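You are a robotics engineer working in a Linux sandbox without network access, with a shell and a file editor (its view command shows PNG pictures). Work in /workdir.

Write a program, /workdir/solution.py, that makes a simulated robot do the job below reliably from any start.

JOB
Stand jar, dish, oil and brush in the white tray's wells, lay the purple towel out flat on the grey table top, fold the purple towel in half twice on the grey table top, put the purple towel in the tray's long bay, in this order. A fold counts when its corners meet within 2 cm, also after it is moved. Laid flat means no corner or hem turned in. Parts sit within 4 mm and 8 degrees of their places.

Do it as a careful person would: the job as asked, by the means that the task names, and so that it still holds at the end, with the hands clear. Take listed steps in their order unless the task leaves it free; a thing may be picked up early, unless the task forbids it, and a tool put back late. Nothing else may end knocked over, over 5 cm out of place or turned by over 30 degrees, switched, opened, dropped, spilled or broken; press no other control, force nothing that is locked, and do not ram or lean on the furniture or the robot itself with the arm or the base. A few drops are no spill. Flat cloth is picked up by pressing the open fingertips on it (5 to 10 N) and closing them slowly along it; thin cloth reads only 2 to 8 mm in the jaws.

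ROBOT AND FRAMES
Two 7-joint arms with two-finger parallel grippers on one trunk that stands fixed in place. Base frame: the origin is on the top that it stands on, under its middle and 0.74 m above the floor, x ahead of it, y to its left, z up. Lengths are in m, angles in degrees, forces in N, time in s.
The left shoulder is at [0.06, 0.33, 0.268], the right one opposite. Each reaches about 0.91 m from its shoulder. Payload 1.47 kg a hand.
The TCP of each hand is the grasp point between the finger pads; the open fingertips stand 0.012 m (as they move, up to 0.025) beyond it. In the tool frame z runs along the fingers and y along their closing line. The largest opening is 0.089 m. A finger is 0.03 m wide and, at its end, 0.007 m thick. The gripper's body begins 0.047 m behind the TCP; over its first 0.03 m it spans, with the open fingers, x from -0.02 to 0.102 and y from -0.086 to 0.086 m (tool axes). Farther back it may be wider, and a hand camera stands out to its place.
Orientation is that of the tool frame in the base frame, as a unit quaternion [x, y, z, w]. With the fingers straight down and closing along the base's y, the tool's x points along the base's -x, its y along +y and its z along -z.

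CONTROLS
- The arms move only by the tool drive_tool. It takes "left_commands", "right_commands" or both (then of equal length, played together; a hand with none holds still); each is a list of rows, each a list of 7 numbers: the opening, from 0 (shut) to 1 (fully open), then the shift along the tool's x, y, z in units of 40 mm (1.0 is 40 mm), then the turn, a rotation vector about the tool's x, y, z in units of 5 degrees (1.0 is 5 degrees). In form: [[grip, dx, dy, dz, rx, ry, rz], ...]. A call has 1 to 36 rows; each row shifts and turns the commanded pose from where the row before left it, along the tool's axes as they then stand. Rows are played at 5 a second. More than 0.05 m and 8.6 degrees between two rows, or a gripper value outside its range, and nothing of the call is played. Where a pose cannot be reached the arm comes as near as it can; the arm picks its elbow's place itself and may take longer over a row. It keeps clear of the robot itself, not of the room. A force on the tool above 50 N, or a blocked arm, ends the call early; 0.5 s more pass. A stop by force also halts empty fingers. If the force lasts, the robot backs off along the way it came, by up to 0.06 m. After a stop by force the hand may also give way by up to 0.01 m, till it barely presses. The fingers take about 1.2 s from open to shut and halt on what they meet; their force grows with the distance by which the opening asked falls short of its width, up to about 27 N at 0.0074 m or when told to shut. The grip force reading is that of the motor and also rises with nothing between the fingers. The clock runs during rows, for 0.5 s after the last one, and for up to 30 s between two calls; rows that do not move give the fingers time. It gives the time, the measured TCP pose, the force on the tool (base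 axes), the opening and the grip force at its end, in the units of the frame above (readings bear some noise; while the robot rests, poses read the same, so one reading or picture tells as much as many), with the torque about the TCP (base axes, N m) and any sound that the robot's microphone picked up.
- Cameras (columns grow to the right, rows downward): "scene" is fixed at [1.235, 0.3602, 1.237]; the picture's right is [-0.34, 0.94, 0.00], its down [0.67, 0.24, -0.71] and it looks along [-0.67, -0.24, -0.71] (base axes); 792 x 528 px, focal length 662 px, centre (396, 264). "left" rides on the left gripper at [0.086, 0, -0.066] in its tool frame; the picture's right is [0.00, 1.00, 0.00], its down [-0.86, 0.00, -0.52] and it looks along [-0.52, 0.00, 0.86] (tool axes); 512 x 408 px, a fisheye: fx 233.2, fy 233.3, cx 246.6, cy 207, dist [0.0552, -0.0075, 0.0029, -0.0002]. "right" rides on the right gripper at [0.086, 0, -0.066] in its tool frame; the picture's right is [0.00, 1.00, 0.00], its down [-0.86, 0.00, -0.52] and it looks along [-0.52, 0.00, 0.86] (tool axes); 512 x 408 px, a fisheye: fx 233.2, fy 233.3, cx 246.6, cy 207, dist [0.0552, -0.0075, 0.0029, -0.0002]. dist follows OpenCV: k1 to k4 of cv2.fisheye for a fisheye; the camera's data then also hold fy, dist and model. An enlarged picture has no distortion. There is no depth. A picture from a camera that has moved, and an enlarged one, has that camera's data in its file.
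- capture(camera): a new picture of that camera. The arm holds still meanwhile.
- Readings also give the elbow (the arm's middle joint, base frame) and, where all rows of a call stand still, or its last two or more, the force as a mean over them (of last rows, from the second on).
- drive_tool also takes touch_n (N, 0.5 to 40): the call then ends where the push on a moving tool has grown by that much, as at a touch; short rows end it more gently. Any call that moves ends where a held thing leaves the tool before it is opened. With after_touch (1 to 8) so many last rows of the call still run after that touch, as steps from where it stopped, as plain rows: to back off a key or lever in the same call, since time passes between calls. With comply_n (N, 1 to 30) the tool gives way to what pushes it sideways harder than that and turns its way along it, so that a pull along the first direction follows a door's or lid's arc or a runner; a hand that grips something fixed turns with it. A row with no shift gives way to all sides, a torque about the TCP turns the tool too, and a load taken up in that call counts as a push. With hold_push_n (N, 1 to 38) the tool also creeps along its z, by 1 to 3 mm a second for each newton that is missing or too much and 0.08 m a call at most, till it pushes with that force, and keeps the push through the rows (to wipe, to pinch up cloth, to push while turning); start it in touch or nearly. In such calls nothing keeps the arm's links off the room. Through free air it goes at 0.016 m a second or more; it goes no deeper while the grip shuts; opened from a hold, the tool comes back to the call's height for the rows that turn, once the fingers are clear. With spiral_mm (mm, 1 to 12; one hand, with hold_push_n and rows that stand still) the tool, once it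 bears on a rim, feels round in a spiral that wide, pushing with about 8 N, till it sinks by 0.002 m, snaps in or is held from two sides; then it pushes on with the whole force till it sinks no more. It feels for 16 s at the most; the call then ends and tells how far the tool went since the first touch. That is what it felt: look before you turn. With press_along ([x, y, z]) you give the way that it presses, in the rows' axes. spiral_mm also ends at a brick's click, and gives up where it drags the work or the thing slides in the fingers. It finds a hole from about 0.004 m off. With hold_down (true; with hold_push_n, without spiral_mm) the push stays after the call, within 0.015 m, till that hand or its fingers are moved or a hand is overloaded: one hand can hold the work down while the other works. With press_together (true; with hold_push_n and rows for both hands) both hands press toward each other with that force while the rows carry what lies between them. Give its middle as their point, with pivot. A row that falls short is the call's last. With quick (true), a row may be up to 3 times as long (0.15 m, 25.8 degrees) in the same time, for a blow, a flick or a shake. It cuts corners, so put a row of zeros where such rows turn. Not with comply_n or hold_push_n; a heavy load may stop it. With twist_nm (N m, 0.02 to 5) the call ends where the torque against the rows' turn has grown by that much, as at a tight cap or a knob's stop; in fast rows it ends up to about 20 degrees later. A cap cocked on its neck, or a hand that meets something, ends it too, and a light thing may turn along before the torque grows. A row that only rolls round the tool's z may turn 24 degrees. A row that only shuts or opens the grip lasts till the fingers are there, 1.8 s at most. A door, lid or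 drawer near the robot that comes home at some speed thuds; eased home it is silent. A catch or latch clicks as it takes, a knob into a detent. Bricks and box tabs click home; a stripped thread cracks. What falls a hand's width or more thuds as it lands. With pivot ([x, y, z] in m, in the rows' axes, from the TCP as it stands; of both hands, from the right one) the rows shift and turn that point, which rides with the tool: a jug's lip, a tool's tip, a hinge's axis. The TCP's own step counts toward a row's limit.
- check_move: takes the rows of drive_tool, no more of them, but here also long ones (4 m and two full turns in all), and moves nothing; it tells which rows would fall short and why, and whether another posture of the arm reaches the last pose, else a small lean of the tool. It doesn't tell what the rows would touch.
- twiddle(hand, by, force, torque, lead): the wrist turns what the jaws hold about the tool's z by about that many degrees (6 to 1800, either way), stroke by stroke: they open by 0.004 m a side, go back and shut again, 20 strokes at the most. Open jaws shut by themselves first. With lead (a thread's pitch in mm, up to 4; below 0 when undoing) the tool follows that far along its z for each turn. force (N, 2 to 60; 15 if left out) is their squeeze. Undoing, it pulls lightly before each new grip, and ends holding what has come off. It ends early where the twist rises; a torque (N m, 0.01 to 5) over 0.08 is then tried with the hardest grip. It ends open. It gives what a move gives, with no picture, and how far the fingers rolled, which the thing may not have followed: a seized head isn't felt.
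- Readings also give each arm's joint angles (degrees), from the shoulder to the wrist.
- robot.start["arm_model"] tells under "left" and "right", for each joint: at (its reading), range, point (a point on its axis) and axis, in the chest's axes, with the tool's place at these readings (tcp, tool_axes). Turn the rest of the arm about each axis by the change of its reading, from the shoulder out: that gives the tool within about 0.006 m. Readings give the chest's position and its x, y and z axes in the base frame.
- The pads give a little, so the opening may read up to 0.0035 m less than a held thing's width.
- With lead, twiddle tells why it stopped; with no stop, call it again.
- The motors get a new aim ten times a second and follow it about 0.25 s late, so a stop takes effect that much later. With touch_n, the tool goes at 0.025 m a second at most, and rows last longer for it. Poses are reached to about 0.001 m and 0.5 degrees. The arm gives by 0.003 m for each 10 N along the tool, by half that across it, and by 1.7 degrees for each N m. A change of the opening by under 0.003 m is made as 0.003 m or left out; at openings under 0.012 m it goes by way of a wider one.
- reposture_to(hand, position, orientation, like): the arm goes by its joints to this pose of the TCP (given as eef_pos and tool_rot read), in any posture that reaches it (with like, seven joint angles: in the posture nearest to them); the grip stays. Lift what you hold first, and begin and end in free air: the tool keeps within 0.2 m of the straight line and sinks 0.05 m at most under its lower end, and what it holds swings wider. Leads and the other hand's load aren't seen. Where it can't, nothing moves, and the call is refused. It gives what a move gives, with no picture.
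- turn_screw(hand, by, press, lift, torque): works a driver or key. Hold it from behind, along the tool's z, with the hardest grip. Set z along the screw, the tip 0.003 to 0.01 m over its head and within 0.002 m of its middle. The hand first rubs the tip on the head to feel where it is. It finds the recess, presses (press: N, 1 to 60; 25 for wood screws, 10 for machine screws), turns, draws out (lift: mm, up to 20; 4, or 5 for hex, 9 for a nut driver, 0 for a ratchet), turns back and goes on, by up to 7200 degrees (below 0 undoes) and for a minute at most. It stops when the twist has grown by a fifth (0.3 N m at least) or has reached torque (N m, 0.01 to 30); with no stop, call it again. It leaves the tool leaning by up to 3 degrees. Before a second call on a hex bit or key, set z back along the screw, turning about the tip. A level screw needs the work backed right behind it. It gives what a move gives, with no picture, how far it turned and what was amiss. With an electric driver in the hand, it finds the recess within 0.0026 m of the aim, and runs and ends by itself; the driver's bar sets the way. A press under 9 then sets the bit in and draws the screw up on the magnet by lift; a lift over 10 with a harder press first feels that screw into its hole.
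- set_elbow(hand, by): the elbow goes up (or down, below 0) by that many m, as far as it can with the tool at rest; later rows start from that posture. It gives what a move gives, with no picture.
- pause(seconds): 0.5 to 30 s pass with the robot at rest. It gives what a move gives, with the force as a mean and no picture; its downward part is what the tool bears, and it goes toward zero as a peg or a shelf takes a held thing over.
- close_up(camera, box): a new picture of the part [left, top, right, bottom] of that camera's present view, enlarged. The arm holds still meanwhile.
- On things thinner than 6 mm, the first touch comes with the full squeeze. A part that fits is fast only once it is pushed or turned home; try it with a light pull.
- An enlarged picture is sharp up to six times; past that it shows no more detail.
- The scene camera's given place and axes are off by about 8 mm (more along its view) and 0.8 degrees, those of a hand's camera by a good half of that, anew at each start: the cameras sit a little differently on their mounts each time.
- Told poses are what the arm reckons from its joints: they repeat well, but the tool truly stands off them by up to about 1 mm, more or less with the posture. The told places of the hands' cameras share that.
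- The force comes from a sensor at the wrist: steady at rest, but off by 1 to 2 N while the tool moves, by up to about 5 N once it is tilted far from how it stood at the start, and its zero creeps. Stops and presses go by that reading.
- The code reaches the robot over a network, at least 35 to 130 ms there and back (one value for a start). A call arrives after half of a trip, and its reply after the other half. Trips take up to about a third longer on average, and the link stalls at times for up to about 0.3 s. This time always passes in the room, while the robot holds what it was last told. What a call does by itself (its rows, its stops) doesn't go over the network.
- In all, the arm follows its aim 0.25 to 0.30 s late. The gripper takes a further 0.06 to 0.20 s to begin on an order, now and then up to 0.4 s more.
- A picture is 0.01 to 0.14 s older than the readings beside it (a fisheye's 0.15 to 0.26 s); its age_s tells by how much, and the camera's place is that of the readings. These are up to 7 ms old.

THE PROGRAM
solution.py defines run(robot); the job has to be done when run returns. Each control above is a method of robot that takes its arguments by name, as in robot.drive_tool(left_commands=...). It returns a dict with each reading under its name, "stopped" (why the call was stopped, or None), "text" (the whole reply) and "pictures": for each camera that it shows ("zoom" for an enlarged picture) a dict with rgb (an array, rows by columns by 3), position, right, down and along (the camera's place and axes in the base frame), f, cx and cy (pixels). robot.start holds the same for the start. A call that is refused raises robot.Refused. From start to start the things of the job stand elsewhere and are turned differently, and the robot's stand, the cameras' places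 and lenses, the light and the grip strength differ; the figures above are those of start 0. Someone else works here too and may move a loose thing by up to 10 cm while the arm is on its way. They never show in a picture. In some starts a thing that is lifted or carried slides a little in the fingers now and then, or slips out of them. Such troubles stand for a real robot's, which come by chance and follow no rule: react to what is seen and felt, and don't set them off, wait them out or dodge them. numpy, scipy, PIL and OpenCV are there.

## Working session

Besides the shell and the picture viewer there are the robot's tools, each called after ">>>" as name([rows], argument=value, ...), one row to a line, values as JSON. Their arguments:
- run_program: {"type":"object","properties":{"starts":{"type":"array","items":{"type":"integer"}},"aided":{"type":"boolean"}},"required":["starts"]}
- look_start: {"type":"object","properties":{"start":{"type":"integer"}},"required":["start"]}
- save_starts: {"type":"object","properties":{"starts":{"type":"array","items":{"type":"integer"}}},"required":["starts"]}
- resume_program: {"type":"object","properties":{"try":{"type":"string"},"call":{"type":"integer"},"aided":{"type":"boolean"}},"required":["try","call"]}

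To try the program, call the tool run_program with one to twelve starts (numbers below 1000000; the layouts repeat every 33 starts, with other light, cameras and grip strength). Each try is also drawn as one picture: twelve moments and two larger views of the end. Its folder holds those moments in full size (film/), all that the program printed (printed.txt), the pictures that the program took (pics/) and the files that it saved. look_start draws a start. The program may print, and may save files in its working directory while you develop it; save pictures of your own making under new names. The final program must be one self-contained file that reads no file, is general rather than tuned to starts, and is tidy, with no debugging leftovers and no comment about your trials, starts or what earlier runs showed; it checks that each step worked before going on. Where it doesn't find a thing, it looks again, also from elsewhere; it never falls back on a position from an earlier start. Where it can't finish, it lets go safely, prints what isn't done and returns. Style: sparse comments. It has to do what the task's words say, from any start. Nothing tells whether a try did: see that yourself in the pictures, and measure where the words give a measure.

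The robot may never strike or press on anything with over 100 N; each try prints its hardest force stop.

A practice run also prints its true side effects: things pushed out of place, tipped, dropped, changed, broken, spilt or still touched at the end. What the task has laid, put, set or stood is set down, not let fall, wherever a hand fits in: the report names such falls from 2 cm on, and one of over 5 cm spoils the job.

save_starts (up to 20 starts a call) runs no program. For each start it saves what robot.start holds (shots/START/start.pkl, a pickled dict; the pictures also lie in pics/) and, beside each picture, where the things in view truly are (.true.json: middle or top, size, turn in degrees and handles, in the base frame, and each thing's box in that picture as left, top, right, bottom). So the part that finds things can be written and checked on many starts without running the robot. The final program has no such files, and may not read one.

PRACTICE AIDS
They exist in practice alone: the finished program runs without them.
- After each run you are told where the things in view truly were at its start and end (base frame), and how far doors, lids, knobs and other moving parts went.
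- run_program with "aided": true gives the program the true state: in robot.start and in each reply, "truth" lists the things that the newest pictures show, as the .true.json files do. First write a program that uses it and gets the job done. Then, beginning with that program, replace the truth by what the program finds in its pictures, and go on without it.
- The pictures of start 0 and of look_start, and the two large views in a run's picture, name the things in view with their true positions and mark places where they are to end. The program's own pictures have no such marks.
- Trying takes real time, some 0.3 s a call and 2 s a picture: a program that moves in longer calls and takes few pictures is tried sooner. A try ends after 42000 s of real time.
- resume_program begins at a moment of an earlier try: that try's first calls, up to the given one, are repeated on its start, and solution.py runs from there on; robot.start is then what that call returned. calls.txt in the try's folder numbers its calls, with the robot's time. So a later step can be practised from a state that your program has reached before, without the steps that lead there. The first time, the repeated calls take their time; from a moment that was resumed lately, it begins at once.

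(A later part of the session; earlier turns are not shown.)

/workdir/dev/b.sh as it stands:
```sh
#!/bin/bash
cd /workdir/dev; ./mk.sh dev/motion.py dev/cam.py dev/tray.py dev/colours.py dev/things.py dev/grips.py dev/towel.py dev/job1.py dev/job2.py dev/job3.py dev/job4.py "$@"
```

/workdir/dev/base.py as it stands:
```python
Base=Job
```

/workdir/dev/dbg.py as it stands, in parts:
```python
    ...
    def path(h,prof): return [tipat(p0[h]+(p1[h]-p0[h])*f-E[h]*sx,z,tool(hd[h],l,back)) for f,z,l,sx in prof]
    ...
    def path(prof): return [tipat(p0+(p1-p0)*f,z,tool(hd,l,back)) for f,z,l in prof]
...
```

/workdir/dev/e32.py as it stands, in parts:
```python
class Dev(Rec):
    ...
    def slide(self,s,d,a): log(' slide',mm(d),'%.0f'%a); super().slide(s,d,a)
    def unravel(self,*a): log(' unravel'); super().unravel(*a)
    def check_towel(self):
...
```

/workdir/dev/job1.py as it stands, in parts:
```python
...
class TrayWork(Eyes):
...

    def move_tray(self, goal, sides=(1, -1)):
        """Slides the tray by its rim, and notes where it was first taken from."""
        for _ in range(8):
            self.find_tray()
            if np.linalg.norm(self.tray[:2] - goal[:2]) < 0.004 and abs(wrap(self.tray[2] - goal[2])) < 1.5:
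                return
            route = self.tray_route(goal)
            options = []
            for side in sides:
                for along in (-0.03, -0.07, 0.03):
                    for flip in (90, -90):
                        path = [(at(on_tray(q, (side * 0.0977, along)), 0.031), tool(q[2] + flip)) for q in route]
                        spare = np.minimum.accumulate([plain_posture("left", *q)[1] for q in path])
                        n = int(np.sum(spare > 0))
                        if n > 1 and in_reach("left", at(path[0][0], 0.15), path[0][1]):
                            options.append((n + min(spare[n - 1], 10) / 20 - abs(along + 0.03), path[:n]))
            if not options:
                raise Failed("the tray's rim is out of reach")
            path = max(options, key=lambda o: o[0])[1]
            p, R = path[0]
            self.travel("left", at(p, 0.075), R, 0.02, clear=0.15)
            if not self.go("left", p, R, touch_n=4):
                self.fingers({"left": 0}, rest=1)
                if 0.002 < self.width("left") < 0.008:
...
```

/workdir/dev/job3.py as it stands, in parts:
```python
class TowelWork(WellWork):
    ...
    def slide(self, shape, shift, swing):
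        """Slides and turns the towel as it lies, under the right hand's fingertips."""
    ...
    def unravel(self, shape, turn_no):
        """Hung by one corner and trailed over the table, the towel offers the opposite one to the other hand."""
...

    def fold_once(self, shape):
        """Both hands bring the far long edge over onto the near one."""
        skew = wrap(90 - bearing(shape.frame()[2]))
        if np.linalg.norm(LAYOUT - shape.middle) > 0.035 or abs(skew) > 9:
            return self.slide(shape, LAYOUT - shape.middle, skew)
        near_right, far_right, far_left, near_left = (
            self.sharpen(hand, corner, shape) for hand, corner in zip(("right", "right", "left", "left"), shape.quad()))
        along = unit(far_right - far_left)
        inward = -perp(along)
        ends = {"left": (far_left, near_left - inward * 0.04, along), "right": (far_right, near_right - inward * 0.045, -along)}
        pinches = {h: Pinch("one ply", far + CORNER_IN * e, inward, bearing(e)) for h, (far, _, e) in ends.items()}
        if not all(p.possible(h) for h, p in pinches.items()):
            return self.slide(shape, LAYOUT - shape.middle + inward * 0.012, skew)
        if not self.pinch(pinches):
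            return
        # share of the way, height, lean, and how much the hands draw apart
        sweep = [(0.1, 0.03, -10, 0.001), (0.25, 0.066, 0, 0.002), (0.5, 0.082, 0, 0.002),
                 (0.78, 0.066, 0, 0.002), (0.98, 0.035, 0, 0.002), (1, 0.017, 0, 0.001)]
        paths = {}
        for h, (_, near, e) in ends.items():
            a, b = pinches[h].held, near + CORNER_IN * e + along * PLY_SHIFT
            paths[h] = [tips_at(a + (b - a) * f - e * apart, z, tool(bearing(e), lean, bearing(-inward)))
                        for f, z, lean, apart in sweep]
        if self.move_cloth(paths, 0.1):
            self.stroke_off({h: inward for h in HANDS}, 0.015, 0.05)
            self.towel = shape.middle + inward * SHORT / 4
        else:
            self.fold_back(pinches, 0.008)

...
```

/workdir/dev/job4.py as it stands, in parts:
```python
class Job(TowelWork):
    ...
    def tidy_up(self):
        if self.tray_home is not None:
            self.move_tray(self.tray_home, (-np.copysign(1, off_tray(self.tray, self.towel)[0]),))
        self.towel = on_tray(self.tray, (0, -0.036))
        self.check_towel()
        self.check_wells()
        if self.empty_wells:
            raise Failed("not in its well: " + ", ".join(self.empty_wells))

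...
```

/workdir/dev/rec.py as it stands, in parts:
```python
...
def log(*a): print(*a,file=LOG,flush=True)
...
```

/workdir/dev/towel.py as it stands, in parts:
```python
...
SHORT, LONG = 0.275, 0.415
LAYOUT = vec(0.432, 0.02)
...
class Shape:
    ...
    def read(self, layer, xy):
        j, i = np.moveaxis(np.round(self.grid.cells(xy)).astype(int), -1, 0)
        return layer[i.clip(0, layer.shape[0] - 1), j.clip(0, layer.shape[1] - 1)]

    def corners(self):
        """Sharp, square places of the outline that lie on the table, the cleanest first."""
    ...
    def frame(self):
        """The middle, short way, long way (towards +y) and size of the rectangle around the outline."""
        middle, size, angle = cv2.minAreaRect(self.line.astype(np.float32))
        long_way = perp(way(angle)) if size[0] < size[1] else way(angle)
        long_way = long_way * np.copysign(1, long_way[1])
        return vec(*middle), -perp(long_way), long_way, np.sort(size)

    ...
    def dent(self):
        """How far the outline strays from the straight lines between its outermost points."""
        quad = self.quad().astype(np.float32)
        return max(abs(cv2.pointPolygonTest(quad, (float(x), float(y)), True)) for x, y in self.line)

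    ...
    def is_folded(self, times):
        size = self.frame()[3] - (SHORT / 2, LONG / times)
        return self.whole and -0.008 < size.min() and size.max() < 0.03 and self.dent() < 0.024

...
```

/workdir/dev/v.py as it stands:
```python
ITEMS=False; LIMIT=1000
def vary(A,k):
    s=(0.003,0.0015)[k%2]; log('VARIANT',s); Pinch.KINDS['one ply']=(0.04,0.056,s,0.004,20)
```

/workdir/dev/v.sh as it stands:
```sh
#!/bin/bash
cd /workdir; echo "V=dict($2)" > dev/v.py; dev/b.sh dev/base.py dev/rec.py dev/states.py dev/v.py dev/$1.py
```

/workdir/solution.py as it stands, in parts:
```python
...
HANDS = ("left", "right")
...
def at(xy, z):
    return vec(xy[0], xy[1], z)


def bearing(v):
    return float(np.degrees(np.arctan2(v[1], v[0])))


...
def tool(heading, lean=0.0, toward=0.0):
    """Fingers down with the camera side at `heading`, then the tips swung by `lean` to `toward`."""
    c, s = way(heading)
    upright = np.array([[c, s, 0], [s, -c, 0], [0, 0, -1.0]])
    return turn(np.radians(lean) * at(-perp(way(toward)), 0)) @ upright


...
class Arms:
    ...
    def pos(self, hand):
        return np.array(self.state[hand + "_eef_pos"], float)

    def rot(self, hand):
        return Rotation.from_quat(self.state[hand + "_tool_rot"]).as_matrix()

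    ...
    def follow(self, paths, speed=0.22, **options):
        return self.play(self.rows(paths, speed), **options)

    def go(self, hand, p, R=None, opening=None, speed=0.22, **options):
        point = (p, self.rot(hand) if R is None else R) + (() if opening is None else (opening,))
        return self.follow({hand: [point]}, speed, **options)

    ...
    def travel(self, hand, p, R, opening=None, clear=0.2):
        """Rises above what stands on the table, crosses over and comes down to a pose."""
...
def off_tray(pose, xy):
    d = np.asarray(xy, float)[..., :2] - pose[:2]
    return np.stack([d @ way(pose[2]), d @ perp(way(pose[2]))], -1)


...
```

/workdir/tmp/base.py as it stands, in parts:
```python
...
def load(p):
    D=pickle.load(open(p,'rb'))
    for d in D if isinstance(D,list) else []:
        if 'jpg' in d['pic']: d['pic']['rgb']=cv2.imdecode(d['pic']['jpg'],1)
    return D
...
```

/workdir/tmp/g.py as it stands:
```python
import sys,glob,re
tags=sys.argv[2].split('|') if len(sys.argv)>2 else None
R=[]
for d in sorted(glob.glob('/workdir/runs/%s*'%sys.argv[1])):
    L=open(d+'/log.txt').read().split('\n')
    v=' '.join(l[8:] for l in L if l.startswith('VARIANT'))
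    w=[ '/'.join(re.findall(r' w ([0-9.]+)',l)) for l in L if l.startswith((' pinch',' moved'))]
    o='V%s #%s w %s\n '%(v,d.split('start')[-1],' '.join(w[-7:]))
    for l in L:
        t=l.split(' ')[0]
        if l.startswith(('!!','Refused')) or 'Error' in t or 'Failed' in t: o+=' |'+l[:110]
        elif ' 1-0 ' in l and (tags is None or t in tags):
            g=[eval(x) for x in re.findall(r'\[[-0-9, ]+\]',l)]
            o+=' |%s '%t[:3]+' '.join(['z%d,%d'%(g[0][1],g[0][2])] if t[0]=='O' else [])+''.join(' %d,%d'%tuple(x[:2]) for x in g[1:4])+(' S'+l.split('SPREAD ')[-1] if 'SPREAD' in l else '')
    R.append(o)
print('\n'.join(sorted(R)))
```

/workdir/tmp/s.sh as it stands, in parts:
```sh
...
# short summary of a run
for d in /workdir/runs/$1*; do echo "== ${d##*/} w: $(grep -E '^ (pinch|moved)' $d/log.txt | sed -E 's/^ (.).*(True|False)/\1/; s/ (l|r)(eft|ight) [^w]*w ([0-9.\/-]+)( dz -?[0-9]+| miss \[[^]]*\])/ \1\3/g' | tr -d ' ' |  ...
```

```bash
cd /workdir && python3 - <<'E'
import re
p='dev/job3.py'; s=open(p).read()
old=s[s.index('    def fold_once(self, shape):'):s.index('        near_right, far_right, far_left, near_left = (')]
new='''    def square_up(self, shape, goal):
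        """Both hands slide the flat towel by its leading corners."""
        middle, across, long_way, _ = shape.frame()
        lead = np.copysign(SHORT / 2 - 0.05, goal[0] - middle[0])
        paths = {}
        for hand in sorted(HANDS, key=lambda h: abs(self.pos(h)[1])):
            out = (LONG / 2 - 0.045) * (1 if hand == "left" else -1)
            spot = middle + across * lead + long_way * out
            self.travel(hand, at(spot, 0.06), tool(bearing(-long_way * out)), 0.04, clear=0.16)
            self.go(hand, at(spot, 0.02), touch_n=4)
            paths[hand] = [(at(goal + (lead, out * 1.01), self.pos(hand)[2]), tool(-np.copysign(90, out)))]
        self.follow(paths, 0.05)
        self.follow({h: [(at(self.pos(h), 0.15), self.rot(h))] for h in HANDS}, 0.12)
        self.towel = goal

    def fold_once(self, shape):
        """Both hands bring the far long edge over onto the near one."""
        quad = shape.quad()
        if np.abs(quad - LAYOUT).max(0)[0] > SHORT / 2 + 0.024 or abs(shape.middle[1] - LAYOUT[1]) > 0.035:
            return self.square_up(shape, LAYOUT)
'''
s=s.replace(old,new)
s=s.replace('zip(("right", "right", "left", "left"), shape.quad()))','zip(("right", "right", "left", "left"), quad))')
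s=s.replace('return self.slide(shape, LAYOUT - shape.middle + inward * 0.012, skew)','return self.square_up(shape, LAYOUT + inward * 0.012)')
s=s.replace('near_left - inward * 0.04, along), "right": (far_right, near_right - inward * 0.045','near_left - inward * 0.038, along), "right": (far_right, near_right - inward * 0.046')
open(p,'w').write(s)
p='dev/towel.py'; s=open(p).read()
s=s.replace('''        size = self.frame()[3] - (SHORT / 2, LONG / times)
        return self.whole and -0.008 < size.min() and size.max() < 0.03 and self.dent() < 0.024''','''        excess = self.frame()[3] - (SHORT / 2, LONG / times)
        allowed = (0.013, 0.025) if times == 1 else (0.024, 0.016)
        return self.whole and excess.min() > -0.008 and np.all(excess < allowed) and self.dent() < 0.022''')
open(p,'w').write(s)
p='dev/job1.py'; s=open(p).read()
s=s.replace('def move_tray(self, goal, sides=(1, -1)):','def move_tray(self, goal, free_side=0):').replace('for side in sides:','for side in (1, -1):')
s=s.replace('options.append((n + min(spare[n - 1], 10) / 20 - abs(along + 0.03), path[:n]))','''worth = n * (1 + (side == free_side)) + min(spare[n - 1], 10) / 20 - abs(along + 0.03)
                            options.append((worth, path[:n]))''')
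open(p,'w').write(s)
p='dev/job4.py'; s=open(p).read()
s=s.replace('(-np.copysign(1, off_tray(self.tray, self.towel)[0]),))','-np.sign(off_tray(self.tray, self.towel)[0]))')
open(p,'w').write(s)
open('dev/v.py','w').write('ITEMS=True; LIMIT=2500\ndef vary(A,k): pass\n')
p='dev/e32.py'; s=open(p).read()
s=s.replace("    def unravel(self,*a)","    def square_up(self,*a): log(' square up'); super().square_up(*a)\n    def unravel(self,*a)")
open(p,'w').write(s)
E
python3 tmp/g.py 059 ONCE | grep -v "^V" | cut -c1-70; dev/b.sh dev/base.py dev/rec.py dev/e32.py dev/v.py; wc solution.py
```

```text
  |ONC z4,13 -35,-17 -7,-10 306,213 |!! failed [292 481s 16m] tidy_up 
  |ONC z9,14 -1,-13 5,-10 307,207 |!! failed [290 483s 17m] tidy_up no
  |ONC z7,14 -9,-16 6,-10 308,216 |!! failed [271 452s 16m] tidy_up th
  |ONC z7,14 -10,-19 5,-12 309,209 |!! failed [309 515s 18m] tidy_up n
  |ONC z9,14 -1,-13 4,-9 307,210 |!! failed [301 502s 16m] tidy_up not
  |ONC z9,14 -5,-12 3,-8 305,207 |!! failed [290 473s 16m] tidy_up not
  |ONC z16,15 -9,-10 4,-8 301,183 |!! failed [291 501s 17m] tidy_up no
  |ONC z10,13 -1,-9 4,-9 289,227 |!! [312 524s 17m] drive_tool stopped
  |ONC z18,14 -4,-9 0,-7 311,233 |!! failed [313 523s 17m] tidy_up not
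  |ONC z8,14 -5,-14 4,-8 303,191 |!! failed [291 489s 16m] tidy_up not
  |ONC z9,14 -5,-13 2,-7 300,195 |!! failed [301 490s 18m] tidy_up not
  |ONC z8,14 -5,-12 2,-8 300,192 |!! failed [302 487s 16m] tidy_up not
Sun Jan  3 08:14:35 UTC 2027
 1852 11116 94261 solution.py
```

```bash
cd /workdir && python3 tmp/g.py 059 "ONCE|S0|STOWED" | grep -v "^V" | sed 's/|!![^|]*//g' | cut -c1-130; python3 - <<'E'
import pickle,json
for s in range(33):
    T=json.load(open('/workdir/shots/%d/pics/000_scene.true.json'%s)) if __import__('os').path.exists('/workdir/shots/%d/pics/000_scene.true.json'%s) else None
    if T is None: print(s,'none'); break
E
ls shots/0 shots/0/pics
```

```text
  |ONC z4,13 -35,-17 -7,-10 306,213 |S0  -33,1 -9,-10 17,-17 S33 |STO  -22,-17 -10,-7 0,-3 S30 
  |ONC z9,14 -1,-13 5,-10 307,207 |S0  4,-4 4,-9 -1,-3 S10 |STO  4,-8 4,-7 -1,-2 S10 
  |ONC z7,14 -9,-16 6,-10 308,216 |S0  -6,-3 5,-10 9,-4 S11 |STO  -3,-8 5,-10 7,-2 S11 
  |ONC z7,14 -10,-19 5,-12 309,209 |S0  -10,-3 4,-11 9,-4 S12 |STO  -4,-8 4,-12 3,-3 S13 
  |ONC z9,14 -1,-13 4,-9 307,210 |S0  2,-4 4,-9 -1,-4 S10 |STO  2,-4 5,-8 0,-6 S10 
  |ONC z9,14 -5,-12 3,-8 305,207 |S0  1,-5 3,-8 0,0 S9 |STO  2,-8 3,-6 -1,6 S13 
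  |ONC z16,15 -9,-10 4,-8 301,183 |S0  -8,-8 2,-8 7,-1 S11 |STO  -4,-17 3,-5 4,10 S17 
  |ONC z10,13 -1,-9 4,-9 289,227 |S0  3,-7 3,-8 5,-6 S15 |STO  10,-21 2,-5 -5,23 S29 
  |ONC z18,14 -4,-9 0,-7 311,233 |S0  -5,-6 -1,-7 1,1 S8 |STO  0,-14 0,-4 -3,9 S14 
  |ONC z8,14 -5,-14 4,-8 303,191 |S0  -2,-4 2,-8 4,-5 S9 |STO  -2,-4 4,-7 5,-5 S9 
  |ONC z9,14 -5,-13 2,-7 300,195 |S0  -3,-3 2,-7 4,-2 S7 |STO  -3,-7 2,-3 4,5 S8 
  |ONC z8,14 -5,-12 2,-8 300,192 |S0  -3,-2 1,-8 3,-3 S8 |STO  -3,-4 1,-7 4,-1 S7 
shots/0:
pics
start.pkl

shots/0/pics:
000_left.json
000_left.png
000_left.true.json
000_right.json
000_right.png
000_right.true.json
000_scene.json
000_scene.png
000_scene.true.json
```

>>> run_program(starts=[1,2,4,5,6,13,15,17,18,20,21,23], aided=true)

```text
start 1: the program ran to its end; ended at 1117 s after 665 calls; force stops 0; side effects: none; picture: runs/060_start1/film.png
truly, at the start (base frame, m): manicure tray middle [0.381, 0.318, 0.009], turned 128.0 degrees; hand cream jar middle [0.305, -0.239, 0.024], turned 135.0 degrees; dappen dish middle [0.221, -0.237, 0.019], turned -144.0 degrees; cuticle oil bottle middle [0.24, -0.321, 0.044], turned -180.0 degrees; dust brush middle [0.353, -0.425, 0.012], turned 86.0 degrees; purple towel middle [0.481, -0.392, 0.022], its own corners [[0.407, -0.31, 0.027], [0.61, -0.367, 0.004], [0.471, -0.505, 0.003], [0.484, -0.315, 0.007]], 27% lying open; grey table top top [0.225, -0.05, 0.0], turned 90.0 degrees; tray's long bay top [0.41, 0.34, 0.004], turned 128.0 degrees; care board middle [0.265, -0.37, 0.003], turned 90.0 degrees
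truly, at the end (base frame, m): manicure tray middle [0.381, 0.316, 0.009], turned 128.0 degrees; hand cream jar middle [0.317, 0.182, 0.023], turned -99.0 degrees; dappen dish middle [0.283, 0.226, 0.019], turned -24.0 degrees; cuticle oil bottle middle [0.255, 0.262, 0.042], turned -48.0 degrees; dust brush middle [0.228, 0.293, 0.042], turned 168.0 degrees; purple towel middle [0.406, 0.343, 0.016], its own corners [[0.515, 0.354, 0.029], [0.527, 0.36, 0.02], [0.528, 0.359, 0.013], [0.523, 0.356, 0.007]], 28% lying open; grey table top top [0.225, -0.05, 0.0], turned 90.0 degrees; tray's long bay top [0.41, 0.338, 0.004], turned 128.0 degrees; care board middle [0.265, -0.37, 0.003], turned 90.0 degrees

start 2: the program ran to its end; ended at 928 s after 527 calls; force stops 0; side effects: none; picture: runs/060_start2/film.png
truly, at the start (base frame, m): manicure tray middle [0.451, 0.306, 0.009], turned 164.0 degrees; hand cream jar middle [0.268, -0.288, 0.025], turned 87.0 degrees; dappen dish middle [0.299, -0.407, 0.021], turned 96.0 degrees; cuticle oil bottle middle [0.247, -0.351, 0.044], turned 55.0 degrees; dust brush middle [0.174, -0.485, 0.012], turned 73.0 degrees; purple towel middle [0.473, -0.371, 0.022], its own corners [[0.4, -0.289, 0.027], [0.603, -0.349, 0.004], [0.461, -0.484, 0.003], [0.477, -0.295, 0.007]], 28% lying open; grey table top top [0.225, -0.05, 0.0], turned 90.0 degrees; tray's long bay top [0.461, 0.341, 0.004], turned 164.0 degrees; care board middle [0.263, -0.373, 0.003], turned 87.0 degrees
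truly, at the end (base frame, m): manicure tray middle [0.451, 0.306, 0.009], turned 164.0 degrees; hand cream jar middle [0.476, 0.161, 0.023], turned -115.0 degrees; dappen dish middle [0.422, 0.176, 0.019], turned -111.0 degrees; cuticle oil bottle middle [0.378, 0.189, 0.042], turned -143.0 degrees; dust brush middle [0.34, 0.199, 0.042], turned 160.0 degrees; purple towel middle [0.46, 0.347, 0.016], its own corners [[0.542, 0.428, 0.028], [0.549, 0.432, 0.02], [0.545, 0.432, 0.013], [0.547, 0.423, 0.007]], 27% lying open; grey table top top [0.225, -0.05, 0.0], turned 90.0 degrees; tray's long bay top [0.461, 0.341, 0.004], turned 164.0 degrees; care board middle [0.263, -0.373, 0.003], turned 87.0 degrees

start 4: the program ran to its end; ended at 957 s after 558 calls; force stops 0; side effects: none; picture: runs/060_start4/film.png
truly, at the start (base frame, m): manicure tray middle [0.322, 0.293, 0.009], turned -109.0 degrees; hand cream jar middle [0.225, -0.28, 0.025], turned 108.0 degrees; dappen dish middle [0.232, -0.465, 0.02], turned 86.0 degrees; cuticle oil bottle middle [0.21, -0.355, 0.044], turned 161.0 degrees; dust brush middle [0.296, -0.449, 0.044], turned -155.0 degrees; purple towel middle [0.451, -0.332, 0.022], its own corners [[0.358, -0.274, 0.027], [0.57, -0.274, 0.004], [0.472, -0.444, 0.003], [0.434, -0.258, 0.007]], 27% lying open; grey table top top [0.225, -0.05, 0.0], turned 90.0 degrees; tray's long bay top [0.288, 0.304, 0.004], turned -109.0 degrees
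truly, at the end (base frame, m): manicure tray middle [0.324, 0.293, 0.009], turned -108.0 degrees; hand cream jar middle [0.473, 0.314, 0.023], turned -6.0 degrees; dappen dish middle [0.456, 0.261, 0.019], turned -56.0 degrees; cuticle oil bottle middle [0.442, 0.218, 0.042], turned 49.0 degrees; dust brush middle [0.43, 0.18, 0.042], turned 102.0 degrees; purple towel middle [0.289, 0.3, 0.016], its own corners [[0.221, 0.391, 0.028], [0.204, 0.388, 0.02], [0.204, 0.388, 0.013], [0.21, 0.387, 0.007]], 27% lying open; grey table top top [0.225, -0.05, 0.0], turned 90.0 degrees; tray's long bay top [0.29, 0.304, 0.004], turned -108.0 degrees; care board middle [0.251, -0.36, 0.003], turned 108.0 degrees

start 5: the program ran to its end; ended at 982 s after 567 calls; force stops 0; side effects: none; picture: runs/060_start5/film.png
truly, at the start (base frame, m): manicure tray middle [0.352, 0.275, 0.009], turned -164.0 degrees; hand cream jar middle [0.303, -0.233, 0.024], turned 0.0 degrees; dappen dish middle [0.294, -0.327, 0.021], turned -174.0 degrees; cuticle oil bottle middle [0.236, -0.318, 0.044], turned 121.0 degrees; dust brush middle [0.242, -0.455, 0.044], turned 85.0 degrees; purple towel middle [0.446, -0.392, 0.022], its own corners [[0.361, -0.324, 0.027], [0.571, -0.348, 0.004], [0.454, -0.505, 0.003], [0.438, -0.317, 0.007]], 27% lying open; grey table top top [0.225, -0.05, 0.0], turned 90.0 degrees; tray's long bay top [0.342, 0.31, 0.004], turned -164.0 degrees; care board middle [0.25, -0.36, 0.003], turned 85.0 degrees
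truly, at the end (base frame, m): manicure tray middle [0.353, 0.277, 0.009], turned -164.0 degrees; hand cream jar middle [0.453, 0.167, 0.023], turned -145.0 degrees; dappen dish middle [0.4, 0.15, 0.019], turned 33.0 degrees; cuticle oil bottle middle [0.357, 0.138, 0.042], turned -17.0 degrees; dust brush middle [0.318, 0.127, 0.042], turned -73.0 degrees; purple towel middle [0.338, 0.307, 0.016], its own corners [[0.362, 0.419, 0.029], [0.367, 0.426, 0.02], [0.364, 0.426, 0.013], [0.371, 0.417, 0.007]], 27% lying open; grey table top top [0.225, -0.05, 0.0], turned 90.0 degrees; tray's long bay top [0.343, 0.312, 0.004], turned -164.0 degrees; care board middle [0.25, -0.36, 0.003], turned 85.0 degrees

start 6: the program ran to its end; ended at 956 s after 546 calls; force stops 0; side effects: none; picture: runs/060_start6/film.png
truly, at the start (base frame, m): manicure tray middle [0.351, 0.305, 0.009], turned -156.0 degrees; hand cream jar middle [0.309, -0.33, 0.023], turned -167.0 degrees; dappen dish middle [0.208, -0.439, 0.019], turned -94.0 degrees; cuticle oil bottle middle [0.221, -0.29, 0.044], turned -7.0 degrees; dust brush middle [0.263, -0.44, 0.044], turned 95.0 degrees; purple towel middle [0.478, -0.366, 0.022], its own corners [[0.41, -0.28, 0.027], [0.609, -0.349, 0.004], [0.462, -0.478, 0.003], [0.486, -0.29, 0.007]], 27% lying open; grey table top top [0.225, -0.05, 0.0], turned 90.0 degrees; tray's long bay top [0.336, 0.338, 0.004], turned -156.0 degrees
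truly, at the end (base frame, m): manicure tray middle [0.352, 0.303, 0.009], turned -156.0 degrees; hand cream jar middle [0.467, 0.206, 0.023], turned 65.0 degrees; dappen dish middle [0.417, 0.183, 0.019], turned 104.0 degrees; cuticle oil bottle middle [0.375, 0.165, 0.042], turned -158.0 degrees; dust brush middle [0.339, 0.149, 0.042], turned -37.0 degrees; purple towel middle [0.334, 0.33, 0.016], its own corners [[0.346, 0.441, 0.028], [0.342, 0.453, 0.018], [0.337, 0.453, 0.013], [0.338, 0.448, 0.007]], 28% lying open; grey table top top [0.225, -0.05, 0.0], turned 90.0 degrees; tray's long bay top [0.337, 0.336, 0.004], turned -156.0 degrees; care board middle [0.254, -0.345, 0.003], turned 95.0 degrees

start 13: the program ran to its end; ended at 350 s after 204 calls; force stops 0; side effects: none; picture: runs/060_start13/film.png
truly, at the start (base frame, m): manicure tray middle [0.408, 0.282, 0.009], turned 33.0 degrees; hand cream jar middle [0.282, -0.257, 0.025], turned 111.0 degrees; dappen dish middle [0.325, -0.374, 0.02], turned 94.0 degrees; cuticle oil bottle middle [0.181, -0.234, 0.013], turned 77.0 degrees; dust brush middle [0.318, -0.489, 0.044], turned -75.0 degrees; purple towel middle [0.463, -0.408, 0.022], its own corners [[0.364, -0.361, 0.027], [0.573, -0.336, 0.004], [0.497, -0.516, 0.003], [0.437, -0.336, 0.007]], 27% lying open; grey table top top [0.225, -0.05, 0.0], turned 90.0 degrees; tray's long bay top [0.428, 0.252, 0.004], turned 33.0 degrees; care board middle [0.275, -0.377, 0.003], turned 95.0 degrees
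truly, at the end (base frame, m): manicure tray middle [0.4, 0.26, 0.009], turned 0.0 degrees; hand cream jar middle [0.335, 0.394, 0.023], turned 122.0 degrees; dappen dish middle [0.392, 0.394, 0.019], turned 98.0 degrees; cuticle oil bottle middle [0.181, -0.234, 0.013], turned 77.0 degrees; dust brush middle [0.402, -0.021, 0.038], turned -82.0 degrees; purple towel middle [0.463, -0.408, 0.022], its own corners [[0.364, -0.361, 0.027], [0.573, -0.336, 0.004], [0.497, -0.516, 0.003], [0.437, -0.336, 0.007]], 27% lying open; grey table top top [0.225, -0.05, 0.0], turned 90.0 degrees; tray's long bay top [0.4, 0.224, 0.004], turned 0.0 degrees; care board middle [0.275, -0.377, 0.003], turned 95.0 degrees
NOT DONE it found no way there; nothing moved

start 15: the program ran to its end; ended at 1284 s after 758 calls; force stops 0; side effects: none; picture: runs/060_start15/film.png
truly, at the start (base frame, m): manicure tray middle [0.323, 0.262, 0.009], turned 1.0 degrees; hand cream jar middle [0.302, -0.238, 0.025], turned -2.0 degrees; dappen dish middle [0.233, -0.407, 0.019], turned -28.0 degrees; cuticle oil bottle middle [0.304, -0.319, 0.044], turned 120.0 degrees; dust brush middle [0.299, -0.478, 0.044], turned -168.0 degrees; purple towel middle [0.461, -0.337, 0.022], its own corners [[0.384, -0.26, 0.027], [0.589, -0.307, 0.004], [0.456, -0.45, 0.003], [0.461, -0.261, 0.007]], 27% lying open; grey table top top [0.225, -0.05, 0.0], turned 90.0 degrees; tray's long bay top [0.324, 0.226, 0.004], turned 1.0 degrees; care board middle [0.282, -0.358, 0.003], turned 100.0 degrees
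truly, at the end (base frame, m): manicure tray middle [0.345, 0.333, 0.009], turned 5.0 degrees; hand cream jar middle [0.268, 0.46, 0.023], turned 5.0 degrees; dappen dish middle [0.325, 0.465, 0.019], turned -35.0 degrees; cuticle oil bottle middle [0.369, 0.471, 0.042], turned 120.0 degrees; dust brush middle [0.41, 0.474, 0.042], turned -173.0 degrees; purple towel middle [0.379, -0.096, 0.012], its own corners [[0.327, -0.199, 0.025], [0.326, -0.203, 0.015], [0.32, -0.202, 0.009], [0.319, -0.195, 0.003]], 27% lying open; grey table top top [0.225, -0.05, 0.0], turned 90.0 degrees; tray's long bay top [0.348, 0.297, 0.004], turned 5.0 degrees; care board middle [0.282, -0.358, 0.003], turned 100.0 degrees
NOT DONE the tray would not go to its place

start 17: the program ran to its end; ended at 1285 s after 750 calls; force stops 0; side effects: none; picture: runs/060_start17/film.png
truly, at the start (base frame, m): manicure tray middle [0.388, 0.267, 0.009], turned -119.0 degrees; hand cream jar middle [0.237, -0.25, 0.025], turned 165.0 degrees; dappen dish middle [0.213, -0.384, 0.02], turned -5.0 degrees; cuticle oil bottle middle [0.353, -0.345, 0.013], turned -89.0 degrees; dust brush middle [0.349, -0.274, 0.012], turned -91.0 degrees; purple towel middle [0.475, -0.387, 0.022], its own corners [[0.388, -0.32, 0.025], [0.597, -0.339, 0.004], [0.486, -0.499, 0.003], [0.466, -0.314, 0.006]], 27% lying open; grey table top top [0.225, -0.05, 0.0], turned 90.0 degrees; tray's long bay top [0.356, 0.285, 0.004], turned -119.0 degrees; care board middle [0.265, -0.37, 0.003], turned 90.0 degrees
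truly, at the end (base frame, m): manicure tray middle [0.345, 0.326, 0.009], turned 4.0 degrees; hand cream jar middle [0.271, 0.455, 0.023], turned 169.0 degrees; dappen dish middle [0.327, 0.458, 0.019], turned -10.0 degrees; cuticle oil bottle middle [0.373, 0.463, 0.042], turned 180.0 degrees; dust brush middle [0.414, 0.465, 0.042], turned -155.0 degrees; purple towel middle [0.373, -0.101, 0.013], its own corners [[0.323, -0.201, 0.027], [0.309, -0.201, 0.016], [0.315, -0.208, 0.009], [0.311, -0.195, 0.003]], 26% lying open; grey table top top [0.225, -0.05, 0.0], turned 90.0 degrees; tray's long bay top [0.347, 0.29, 0.004], turned 4.0 degrees; care board middle [0.265, -0.37, 0.003], turned 90.0 degrees
NOT DONE the tray would not go to its place

start 18: the program ran to its end; ended at 1057 s after 606 calls; force stops 0; side effects: none; picture: runs/060_start18/film.png
truly, at the start (base frame, m): manicure tray middle [0.355, 0.313, 0.009], turned 155.0 degrees; hand cream jar middle [0.307, -0.345, 0.025], turned -40.0 degrees; dappen dish middle [0.311, -0.46, 0.021], turned -88.0 degrees; cuticle oil bottle middle [0.179, -0.325, 0.013], turned 88.0 degrees; dust brush middle [0.167, -0.514, 0.013], turned -31.0 degrees; purple towel middle [0.475, -0.412, 0.022], its own corners [[0.418, -0.318, 0.027], [0.606, -0.413, 0.004], [0.443, -0.521, 0.003], [0.493, -0.338, 0.007]], 27% lying open; grey table top top [0.225, -0.05, 0.0], turned 90.0 degrees; tray's long bay top [0.37, 0.346, 0.004], turned 155.0 degrees; care board middle [0.275, -0.367, 0.003], turned 87.0 degrees
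truly, at the end (base frame, m): manicure tray middle [0.354, 0.312, 0.009], turned 155.0 degrees; hand cream jar middle [0.358, 0.161, 0.023], turned 122.0 degrees; dappen dish middle [0.307, 0.186, 0.019], turned 69.0 degrees; cuticle oil bottle middle [0.266, 0.204, 0.042], turned 93.0 degrees; dust brush middle [0.229, 0.221, 0.042], turned 65.0 degrees; purple towel middle [0.367, 0.341, 0.016], its own corners [[0.467, 0.397, 0.03], [0.47, 0.402, 0.02], [0.469, 0.402, 0.013], [0.468, 0.399, 0.007]], 27% lying open; grey table top top [0.225, -0.05, 0.0], turned 90.0 degrees; tray's long bay top [0.369, 0.345, 0.004], turned 155.0 degrees; care board middle [0.271, -0.37, 0.003], turned 88.0 degrees

start 20: the program ran to its end; ended at 922 s after 530 calls; force stops 0; side effects: none; picture: runs/060_start20/film.png
truly, at the start (base frame, m): manicure tray middle [0.399, 0.369, 0.009], turned -176.0 degrees; hand cream jar middle [0.32, -0.243, 0.024], turned -9.0 degrees; dappen dish middle [0.213, -0.476, 0.019], turned 121.0 degrees; cuticle oil bottle middle [0.286, -0.333, 0.044], turned 114.0 degrees; dust brush middle [0.181, -0.337, 0.012], turned -92.0 degrees; purple towel middle [0.476, -0.339, 0.022], its own corners [[0.389, -0.272, 0.027], [0.599, -0.291, 0.004], [0.487, -0.451, 0.003], [0.466, -0.263, 0.007]], 27% lying open; grey table top top [0.225, -0.05, 0.0], turned 90.0 degrees; tray's long bay top [0.397, 0.405, 0.004], turned -176.0 degrees; care board middle [0.263, -0.345, 0.003], turned 87.0 degrees
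truly, at the end (base frame, m): manicure tray middle [0.411, 0.42, 0.009], turned -90.0 degrees; hand cream jar middle [0.546, 0.483, 0.023], turned -92.0 degrees; dappen dish middle [0.546, 0.428, 0.019], turned 44.0 degrees; cuticle oil bottle middle [0.545, 0.382, 0.042], turned 23.0 degrees; dust brush middle [0.544, 0.342, 0.042], turned 131.0 degrees; purple towel middle [0.369, 0.011, 0.007], its own corners [[0.303, 0.229, 0.003], [0.292, 0.209, 0.006], [0.315, -0.201, 0.014], [0.309, -0.19, 0.003]], 53% lying open; grey table top top [0.225, -0.05, 0.0], turned 90.0 degrees; tray's long bay top [0.375, 0.42, 0.004], turned -90.0 degrees; care board middle [0.263, -0.345, 0.003], turned 87.0 degrees
NOT DONE the towel's corner is not where it was

start 21: the program ran to its end; ended at 1058 s after 649 calls; force stops 0; side effects: none; picture: runs/060_start21/film.png
truly, at the start (base frame, m): manicure tray middle [0.347, 0.269, 0.009], turned -161.0 degrees; hand cream jar middle [0.224, -0.236, 0.023], turned -57.0 degrees; dappen dish middle [0.293, -0.352, 0.021], turned 108.0 degrees; cuticle oil bottle middle [0.233, -0.357, 0.044], turned -163.0 degrees; dust brush middle [0.232, -0.412, 0.044], turned -8.0 degrees; purple towel middle [0.465, -0.403, 0.022], its own corners [[0.414, -0.306, 0.027], [0.597, -0.412, 0.004], [0.428, -0.51, 0.003], [0.487, -0.33, 0.007]], 27% lying open; grey table top top [0.225, -0.05, 0.0], turned 90.0 degrees; tray's long bay top [0.335, 0.303, 0.004], turned -161.0 degrees
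truly, at the end (base frame, m): manicure tray middle [0.38, 0.276, 0.009], turned 0.0 degrees; hand cream jar middle [0.314, 0.411, 0.023], turned -64.0 degrees; dappen dish middle [0.37, 0.412, 0.019], turned 101.0 degrees; cuticle oil bottle middle [0.417, 0.412, 0.042], turned -169.0 degrees; dust brush middle [0.456, 0.41, 0.042], turned 179.0 degrees; purple towel middle [0.376, 0.298, 0.019], its own corners [[0.296, 0.23, 0.02], [0.324, 0.183, 0.017], [0.326, 0.187, 0.012], [0.323, 0.195, 0.007]], 28% lying open; grey table top top [0.225, -0.05, 0.0], turned 90.0 degrees; tray's long bay top [0.379, 0.24, 0.004], turned 0.0 degrees; care board middle [0.267, -0.374, 0.003], turned 89.0 degrees
NOT DONE the towel does not lie within the bay

start 23: the program ran to its end; ended at 1271 s after 731 calls; force stops 0; side effects: none; picture: runs/060_start23/film.png
truly, at the start (base frame, m): manicure tray middle [0.336, 0.333, 0.009], turned -133.0 degrees; hand cream jar middle [0.214, -0.5, 0.024], turned 14.0 degrees; dappen dish middle [0.262, -0.411, 0.021], turned 94.0 degrees; cuticle oil bottle middle [0.354, -0.372, 0.014], turned 106.0 degrees; dust brush middle [0.314, -0.533, 0.013], turned -176.0 degrees; purple towel middle [0.467, -0.36, 0.022], its own corners [[0.369, -0.312, 0.028], [0.578, -0.29, 0.004], [0.5, -0.469, 0.003], [0.442, -0.289, 0.006]], 27% lying open; grey table top top [0.225, -0.05, 0.0], turned 90.0 degrees; tray's long bay top [0.31, 0.358, 0.004], turned -133.0 degrees
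truly, at the end (base frame, m): manicure tray middle [0.34, 0.334, 0.009], turned -133.0 degrees; hand cream jar middle [0.482, 0.292, 0.023], turned -122.0 degrees; dappen dish middle [0.446, 0.25, 0.019], turned -32.0 degrees; cuticle oil bottle middle [0.416, 0.217, 0.042], turned -38.0 degrees; dust brush middle [0.372, 0.187, 0.042], turned 69.0 degrees; purple towel middle [0.315, 0.356, 0.016], its own corners [[0.293, 0.468, 0.027], [0.29, 0.471, 0.011], [0.278, 0.47, 0.013], [0.281, 0.469, 0.007]], 29% lying open; grey table top top [0.225, -0.05, 0.0], turned 90.0 degrees; tray's long bay top [0.313, 0.358, 0.004], turned -133.0 degrees; care board middle [0.259, -0.372, 0.003], turned 94.0 degrees
NOT DONE not in its well: jar, dish, oil, brush
```

```bash
cd /workdir && for s in 13; do grep -vE "^calib" runs/060_start$s/log.txt | sed -E 's/, /,/g' | cut -c1-200 | tail -22; done; for s in 15 17; do echo == $s; grep -E "^(!!|tray)" runs/060_start$s/log.txt | cut -c1-200 | tail -8; done; echo == 20; tail -8 runs/060_start20/log.txt | cut -c1-230; echo == 23; tail -12 runs/060_start23/log.txt | cut -c1-200
```

```text
 hover True dish e[1,-1,0] tilt 21/21 0.75
 shut [113 196s 3m] right dish True w 35.6 sc 31 hd 10 lean -22 pitch -1 dz -0.3
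 carried True [440,-60,29] hd 15 miss [1,-1,59] j [ 18.  13.  17. 127.  -4.  42.  23.]
wells [127 220s 4m] [0.401  0.2611 0.0772] empty ['dish','oil','brush'] | jar e[1,0,0] tilt 0/0
 hover True dish e[1,-2,0] tilt 0/0 0.66
 agrees 0.88
wells [155 270s 5m] [0.4008 0.2609 0.1328] empty ['oil','brush'] | dish e[0,0,0] tilt 0/0
 hover True brush e[-1,0,-2] tilt 0/0 0.29
 shut [164 289s 5m] right brush True w 21.3 sc 32 hd -32 lean 0 pitch 0 dz 0.9
 carried True [400,-20,35] hd -38 miss [1,0,85] j [  5.   8.  38. 128.  -8.  45.  86.]
 hover True oil e[1,-1,0] tilt 95/90 0.55
!! [177 315s 5m] drive_tool  ["right hand out of reach,approached as far as the arm can: row 3 (row 3: the arm would meet the robot's body; short by 0.03 m and 0.0 degrees)"]
 shut [179 318s 5m] right oil False w 0.0 sc 14 hd -33 lean 50 pitch -45 dz 30.2
survey [192 334s 6m] [ 0.1817 -0.2351] | oil e[2,1,0] tilt 93/90 0.57
!! refused [192 334s 6m] reposture_to it found no way there; nothing moved
!! failed [193 334s 6m] stand_things it found no way there; nothing moved @ ['stand_things','fill_wells','fetch','approach','travel','settle','call','call','call','_answer']
tray [197 340s 6m] [0.4014 0.2603 0.0633] from None
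!! refused [198 344s 6m] reposture_to it found no way there; nothing moved
!! failed [199 344s 6m] stand_things it found no way there; nothing moved @ ['stand_things','fill_wells','fetch','approach','travel','settle','call','call','call','_answer']
tray [202 346s 6m] [0.4016 0.2602 0.0913] from None
!! refused [203 350s 6m] reposture_to it found no way there; nothing moved
!! failed [204 350s 6m] stand_things it found no way there; nothing moved @ ['stand_things','fill_wells','fetch','approach','travel','settle','call','call','call','_answer']
== 15
tray [45 75s 1m] [0.4    0.2603 0.3629] from None
tray [286 525s 10m] [  0.4127   0.4193 -90.2849] from None
!! failed [536 939s 22m] stow_towel the tray would not go to its place @ ['stow_towel', 'move_tray', 'tagged', 'move_tray']
!! failed [646 1111s 25m] stow_towel the tray would not go to its place @ ['stow_towel', 'move_tray', 'tagged', 'move_tray']
!! failed [756 1280s 28m] stow_towel the tray would not go to its place @ ['stow_towel', 'move_tray', 'tagged', 'move_tray']
== 17
tray [45 81s 2m] [0.4004 0.2596 0.1584] from None
!! [253 478s 8m] drive_tool stopped in row 3 (left hand): it sank and bears again, or is held from two sides; the commanded pose is now th []
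tray [278 521s 9m] [  0.4121   0.4203 -90.0874] from None
!! failed [528 942s 22m] stow_towel the tray would not go to its place @ ['stow_towel', 'move_tray', 'tagged', 'move_tray']
!! failed [638 1113s 25m] stow_towel the tray would not go to its place @ ['stow_towel', 'move_tray', 'tagged', 'move_tray']
!! failed [748 1281s 28m] stow_towel the tray would not go to its place @ ['stow_towel', 'move_tray', 'tagged', 'move_tray']
== 20
ONCE [504 879s 19m] z [3, 6, 14, 3] 1-0 [-12, -20, 3] 2-3 [6, -11, 11] c0 [311, 217, 3] c3 [302, -202, 3]
 sharp right [311, -204] was [6, 6] true [4, 3, 14] [-2, 14, 3]
!! failed [510 889s 19m] fold_towel the towel's corner is not where it was @ ['fold_towel', 'fold_again', 'fold_again', '<genexpr>', 'sharpen', 'tagged', 'sharpen']
tray [515 898s 19m] [  0.4111   0.4204 -89.9564] from None
outline [522 909s 19m]  cover 0.49 size [139, 422] sides [127, 416, 118, 415] dent 15 [2 e2]1.1 x1.9 x1.9 [1 e13]3.2 [0 e12]3.6 | TRUE [[303, 229, 3], [292, 209, 6], [315, -201, 14], [309, -190, 3]] top 20 open 0.53 spread 430
ONCE [522 909s 19m] z [3, 6, 14, 3] 1-0 [-12, -20, 3] 2-3 [6, -11, 11] c0 [311, 217, 3] c3 [302, -202, 3]
 sharp right [311, -204] was [6, 6] true [4, 3, 14] [-2, 14, 3]
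!! failed [528 917s 19m] fold_towel the towel's corner is not where it was @ ['fold_towel', 'fold_again', 'fold_again', '<genexpr>', 'sharpen', 'tagged', 'sharpen']
== 23
tray [688 1218s 28m] [   0.3397    0.3333 -132.5324] from None
outline [694 1225s 28m]  cover 0.25 size [144, 209] sides [132, 197, 136, 198] dent 6 x1.7 x1.9 [1 e0]2.1 x3.0 | TRUE [[293, 468, 27], [290, 471, 11], [278, 470, 13], [281, 469, 7]] top 36 open 0.29 s
outline [700 1230s 28m]  cover 0.25 size [146, 210] sides [131, 199, 140, 200] dent 6 x1.8 x1.8 [1 e0]2.4 x3.3 | TRUE [[293, 468, 27], [290, 471, 11], [278, 470, 13], [281, 469, 7]] top 36 open 0.29 s
HOME [700 1230s 28m] z [27, 11, 13, 7] 1-0 [0, -4, -16] 2-3 [1, -3, 6] 0-3 [-7, 10, 20] SPREAD 15
wells [706 1238s 28m] [   0.3398    0.3332 -132.5591] empty ['jar', 'dish', 'oil', 'brush']
!! failed [706 1238s 28m] tidy_up not in its well: jar, dish, oil, brush @ ['tidy_up']
tray [711 1246s 28m] [   0.3399    0.3336 -132.5104] from None
outline [717 1252s 29m]  cover 0.25 size [144, 208] sides [132, 197, 136, 198] dent 7 x1.4 x1.8 [1 e1]1.9 x2.7 | TRUE [[293, 468, 27], [290, 471, 11], [278, 470, 13], [281, 469, 7]] top 36 open 0.29 s
outline [723 1257s 29m]  cover 0.25 size [146, 210] sides [133, 198, 140, 200] dent 6 x1.6 x1.8 [1 e0]2.4 x3.2 | TRUE [[293, 468, 27], [290, 471, 11], [278, 470, 13], [281, 469, 7]] top 36 open 0.29 s
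HOME [723 1257s 29m] z [27, 11, 13, 7] 1-0 [0, -4, -16] 2-3 [1, -3, 6] 0-3 [-7, 10, 20] SPREAD 15
wells [729 1266s 29m] [   0.3399    0.333  -132.5683] empty ['jar', 'dish', 'oil', 'brush']
!! failed [729 1266s 29m] tidy_up not in its well: jar, dish, oil, brush @ ['tidy_up']
```

```bash
cd /workdir && python3 tmp/g.py 060 "ONCE|S0|STOWED|HOME" | sed 's/|!![^|]*//g' | cut -c1-170; grep -A12 "^S0" runs/060_start21/log.txt | head -24 | sed -E 's/, /,/g' | cut -c1-220
```

```text
V #1 w 4.5/5.7 10.5 9.9 13.2 11.7 13.5 12.3
  |ONC z7,14 -12,-15 0,-8 317,234 |S0  -11,-4 -1,-8 10,-2 S13 |STO  -7,-9 0,-9 7,3 S14 |S0  -8,-8 -1,-9 7,2 S14 |STO  -4,-14 -1,-6 4,8 S14 |HOM  -3,-13 -1,-6 3,8 S14
V #13 w 
  
V #15 w 5.0 2.6/4.3 2.6/4.3 6.3/5.6 4.0/5.6 11.6 9.9
  |ONC z9,14 -4,-11 1,-7 310,199 
V #17 w 6.1 2.9/6.4 2.9/6.4 3.2/6.1 3.2/5.6 12.0 10.9
  |ONC z6,14 -12,-19 4,-12 309,213 
V #18 w 3.2/4.5 4.7/6.0 4.5/6.0 12.5 10.7 14.5 12.7
  |ONC z8,14 -5,-10 1,-4 309,209 |S0  -4,-5 0,-4 4,2 S7 |STO  -3,-5 0,-4 3,1 S6 |HOM  -1,-6 0,-3 0,2 S6
V #2 w 3.1/4.7 4.4/6.0 4.4/5.7 11.2 9.1 13.3 12.5
  |ONC z7,14 -11,-13 4,-9 309,209 |S0  -10,-3 3,-9 10,-5 S11 |STO  -6,-7 3,-8 7,-2 S9 |HOM  -6,-6 4,-8 6,-3 S9
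V #20 w 3.6 2.9 5.3 2.9/5.3 2.9/5.3 3.6/6.0 4.3/5.6
  |ONC z6,14 -12,-20 6,-11 311,217 |ONC z6,14 -12,-20 6,-11 311,217 |ONC z6,14 -12,-20 6,-11 311,217 
V #21 w 9.9 13.1 12.4 10.8 9.7 22.1 9.9
  |ONC z22,14 -9,-15 0,-9 312,233 |S0  -11,-8 -1,-9 8,-5 S14 |STO  -9,-10 2,-8 8,-3 S13 |S0  -9,-10 2,-8 8,-3 S13 |STO  4,-26 3,-7 -3,15 S26 |S0  4,-26 3,-7 -3,15 S26 |ST
V #23 w 3.2/4.8 6.4/6.0 4.8/5.6 12.4 10.0 15.6 14.4
  |ONC z15,14 -2,-12 1,-5 298,209 |S0  -4,-4 0,-4 -3,5 S9 |STO  -2,-4 1,-3 -6,8 S13 |HOM  0,-4 1,-3 -7,10 S15 |HOM  0,-4 1,-3 -7,10 S15 |HOM  0,-4 1,-3 -7,10 S15 
V #4 w 2.7/4.9 4.9/5.7 4.3/5.7 11.6 10.0 14.0 11.9
  |ONC z9,16 -4,-11 0,-8 305,208 |S0  2,-6 -1,-8 -3,-1 S8 |STO  7,-15 1,-7 -6,8 S17 |HOM  8,-15 1,-6 -7,9 S17
V #5 w 2.7/6.1 4.4/6.1 4.4/5.4 10.9 9.2 13.3 12.2
  |ONC z7,14 -12,-17 3,-11 306,217 |S0  -11,-2 2,-12 10,-5 S12 |STO  -6,-6 3,-10 8,-4 S11 |HOM  -7,-5 4,-11 8,-4 S11
V #6 w 4.3/4.3 5.6/5.9 5.6/5.6 11.2 10.9 13.5 12.5
  |ONC z17,15 -9,-13 -3,-6 314,229 |S0  -8,-7 -4,-6 0,2 S11 |STO  -4,-13 -2,-5 -3,10 S15 |HOM  -1,-13 -1,-5 -4,10 S15
S0 [542 920s 21m] z [26,13,8,3] 1-0 [-11,-8,-13] 2-3 [-1,-9,5] 0-3 [8,-5,23] SPREAD 14
 pinch [548 936s 22m] True left [372,20] hd 1 w 13.1/7 dz 5
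 moved cloth [550 943s 23m] True left w 12.4/5 miss [2,-1,1]
outline [564 957s 23m]  cover 0.25 size [147,209] sides [140,196,130,202] dent 7 [1 e2]1.2 x1.7 x2.0 x2.5 | TRUE [[331,136,30],[322,126,17],[325,131,12],[323,139,7]] top 37 open 0.27 spread 13
outline [570 962s 23m]  cover 0.25 size [147,210] sides [141,195,135,204] dent 7 [1 e1]1.0 x2.0 x2.5 x2.6 | TRUE [[331,136,30],[322,126,17],[325,131,12],[323,139,7]] top 37 open 0.27 spread 13
STOWED [570 962s 23m] z [30,17,12,7] 1-0 [-9,-10,-13] 2-3 [2,-8,5] 0-3 [8,-3,23] SPREAD 13
!! failed [570 962s 23m] stow_towel the towel does not lie within the bay @ ['stow_towel','check_towel','check_towel']
outline [577 971s 23m]  cover 0.26 size [149,211] sides [142,195,134,204] dent 8 x1.3 [1 e3]1.6 x2.3 x2.6 | TRUE [[331,136,30],[322,126,17],[325,131,12],[323,139,7]] top 37 open 0.27 spread 13
outline [583 976s 23m]  cover 0.26 size [149,213] sides [142,197,137,207] dent 8 [1 e1]1.4 x1.6 x2.5 x2.7 | TRUE [[331,136,30],[322,126,17],[325,131,12],[323,139,7]] top 37 open 0.27 spread 13
S0 [583 976s 23m] z [30,17,12,7] 1-0 [-9,-10,-13] 2-3 [2,-8,5] 0-3 [8,-3,23] SPREAD 13
 pinch [588 986s 24m] True left [367,343] hd 6 w 10.8/7 dz 9
 moved cloth [590 991s 24m] True left w 9.7/4 miss [6,-2,12]
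outline [604 1004s 25m]  cover 0.26 size [147,215] sides [135,193,137,200] dent 13 [1 e2]0.8 x1.6 x2.8 x3.1 | TRUE [[315,226,29],[319,200,17],[321,204,12],[318,211,7]] top 55 open 0.26 spread 26
outline [610 1009s 25m]  cover 0.26 size [149,217] sides [136,197,140,205] dent 11 x1.2 [1 e0]1.6 x2.8 x2.9 | TRUE [[315,226,29],[319,200,17],[321,204,12],[318,211,7]] top 55 open 0.26 spread 26
STOWED [610 1009s 25m] z [29,17,12,7] 1-0 [4,-26,-12] 2-3 [3,-7,5] 0-3 [-3,15,22] SPREAD 26
!! failed [610 1009s 25m] stow_towel the towel does not lie within the bay @ ['stow_towel','check_towel','check_towel']
outline [617 1017s 25m]  cover 0.26 size [149,218] sides [139,197,137,202] dent 11 x1.2 [1 e0]1.3 x2.9 x3.3 | TRUE [[315,226,29],[319,200,17],[321,204,12],[318,211,7]] top 55 open 0.26 spread 26
outline [623 1023s 26m]  cover 0.27 size [151,218] sides [138,199,143,205] dent 11 x1.3 [1 e2]2.0 x2.9 x3.3 | TRUE [[315,226,29],[319,200,17],[321,204,12],[318,211,7]] top 55 open 0.26 spread 26
S0 [623 1023s 26m] z [29,17,12,7] 1-0 [4,-26,-12] 2-3 [3,-7,5] 0-3 [-3,15,22] SPREAD 26
 pinch [628 1033s 26m] True left [365,418] hd 5 w 22.1/22 dz 20
!! [629 1034s 26m] drive_tool stopped in row 2 (left hand): the held thing left the tool; the commanded pose is now the measured one []
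 moved cloth [629 1034s 26m] False left w 9.9/0 miss [-10,68,23]
outline [642 1050s 27m]  cover 0.28 size [164,215] sides [136,197,136,202] dent 24 [2 e1]1.0 x1.4 [0 e3]2.7 x2.8 x3.3 | TRUE [[296,230,20],[324,183,17],[326,187,12],[323,195,7]] top 62 open 0.28 spread 55
outline [648 1055s 27m]  cover 0.28 size [165,213] sides [136,197,141,201] dent 23 [1 e0]1.0 x1.3 [0 e1]2.6 x2.9 x3.1 | TRUE [[296,230,20],[324,183,17],[326,187,12],[323,195,7]] top 62 open 0.28 spread 55
```

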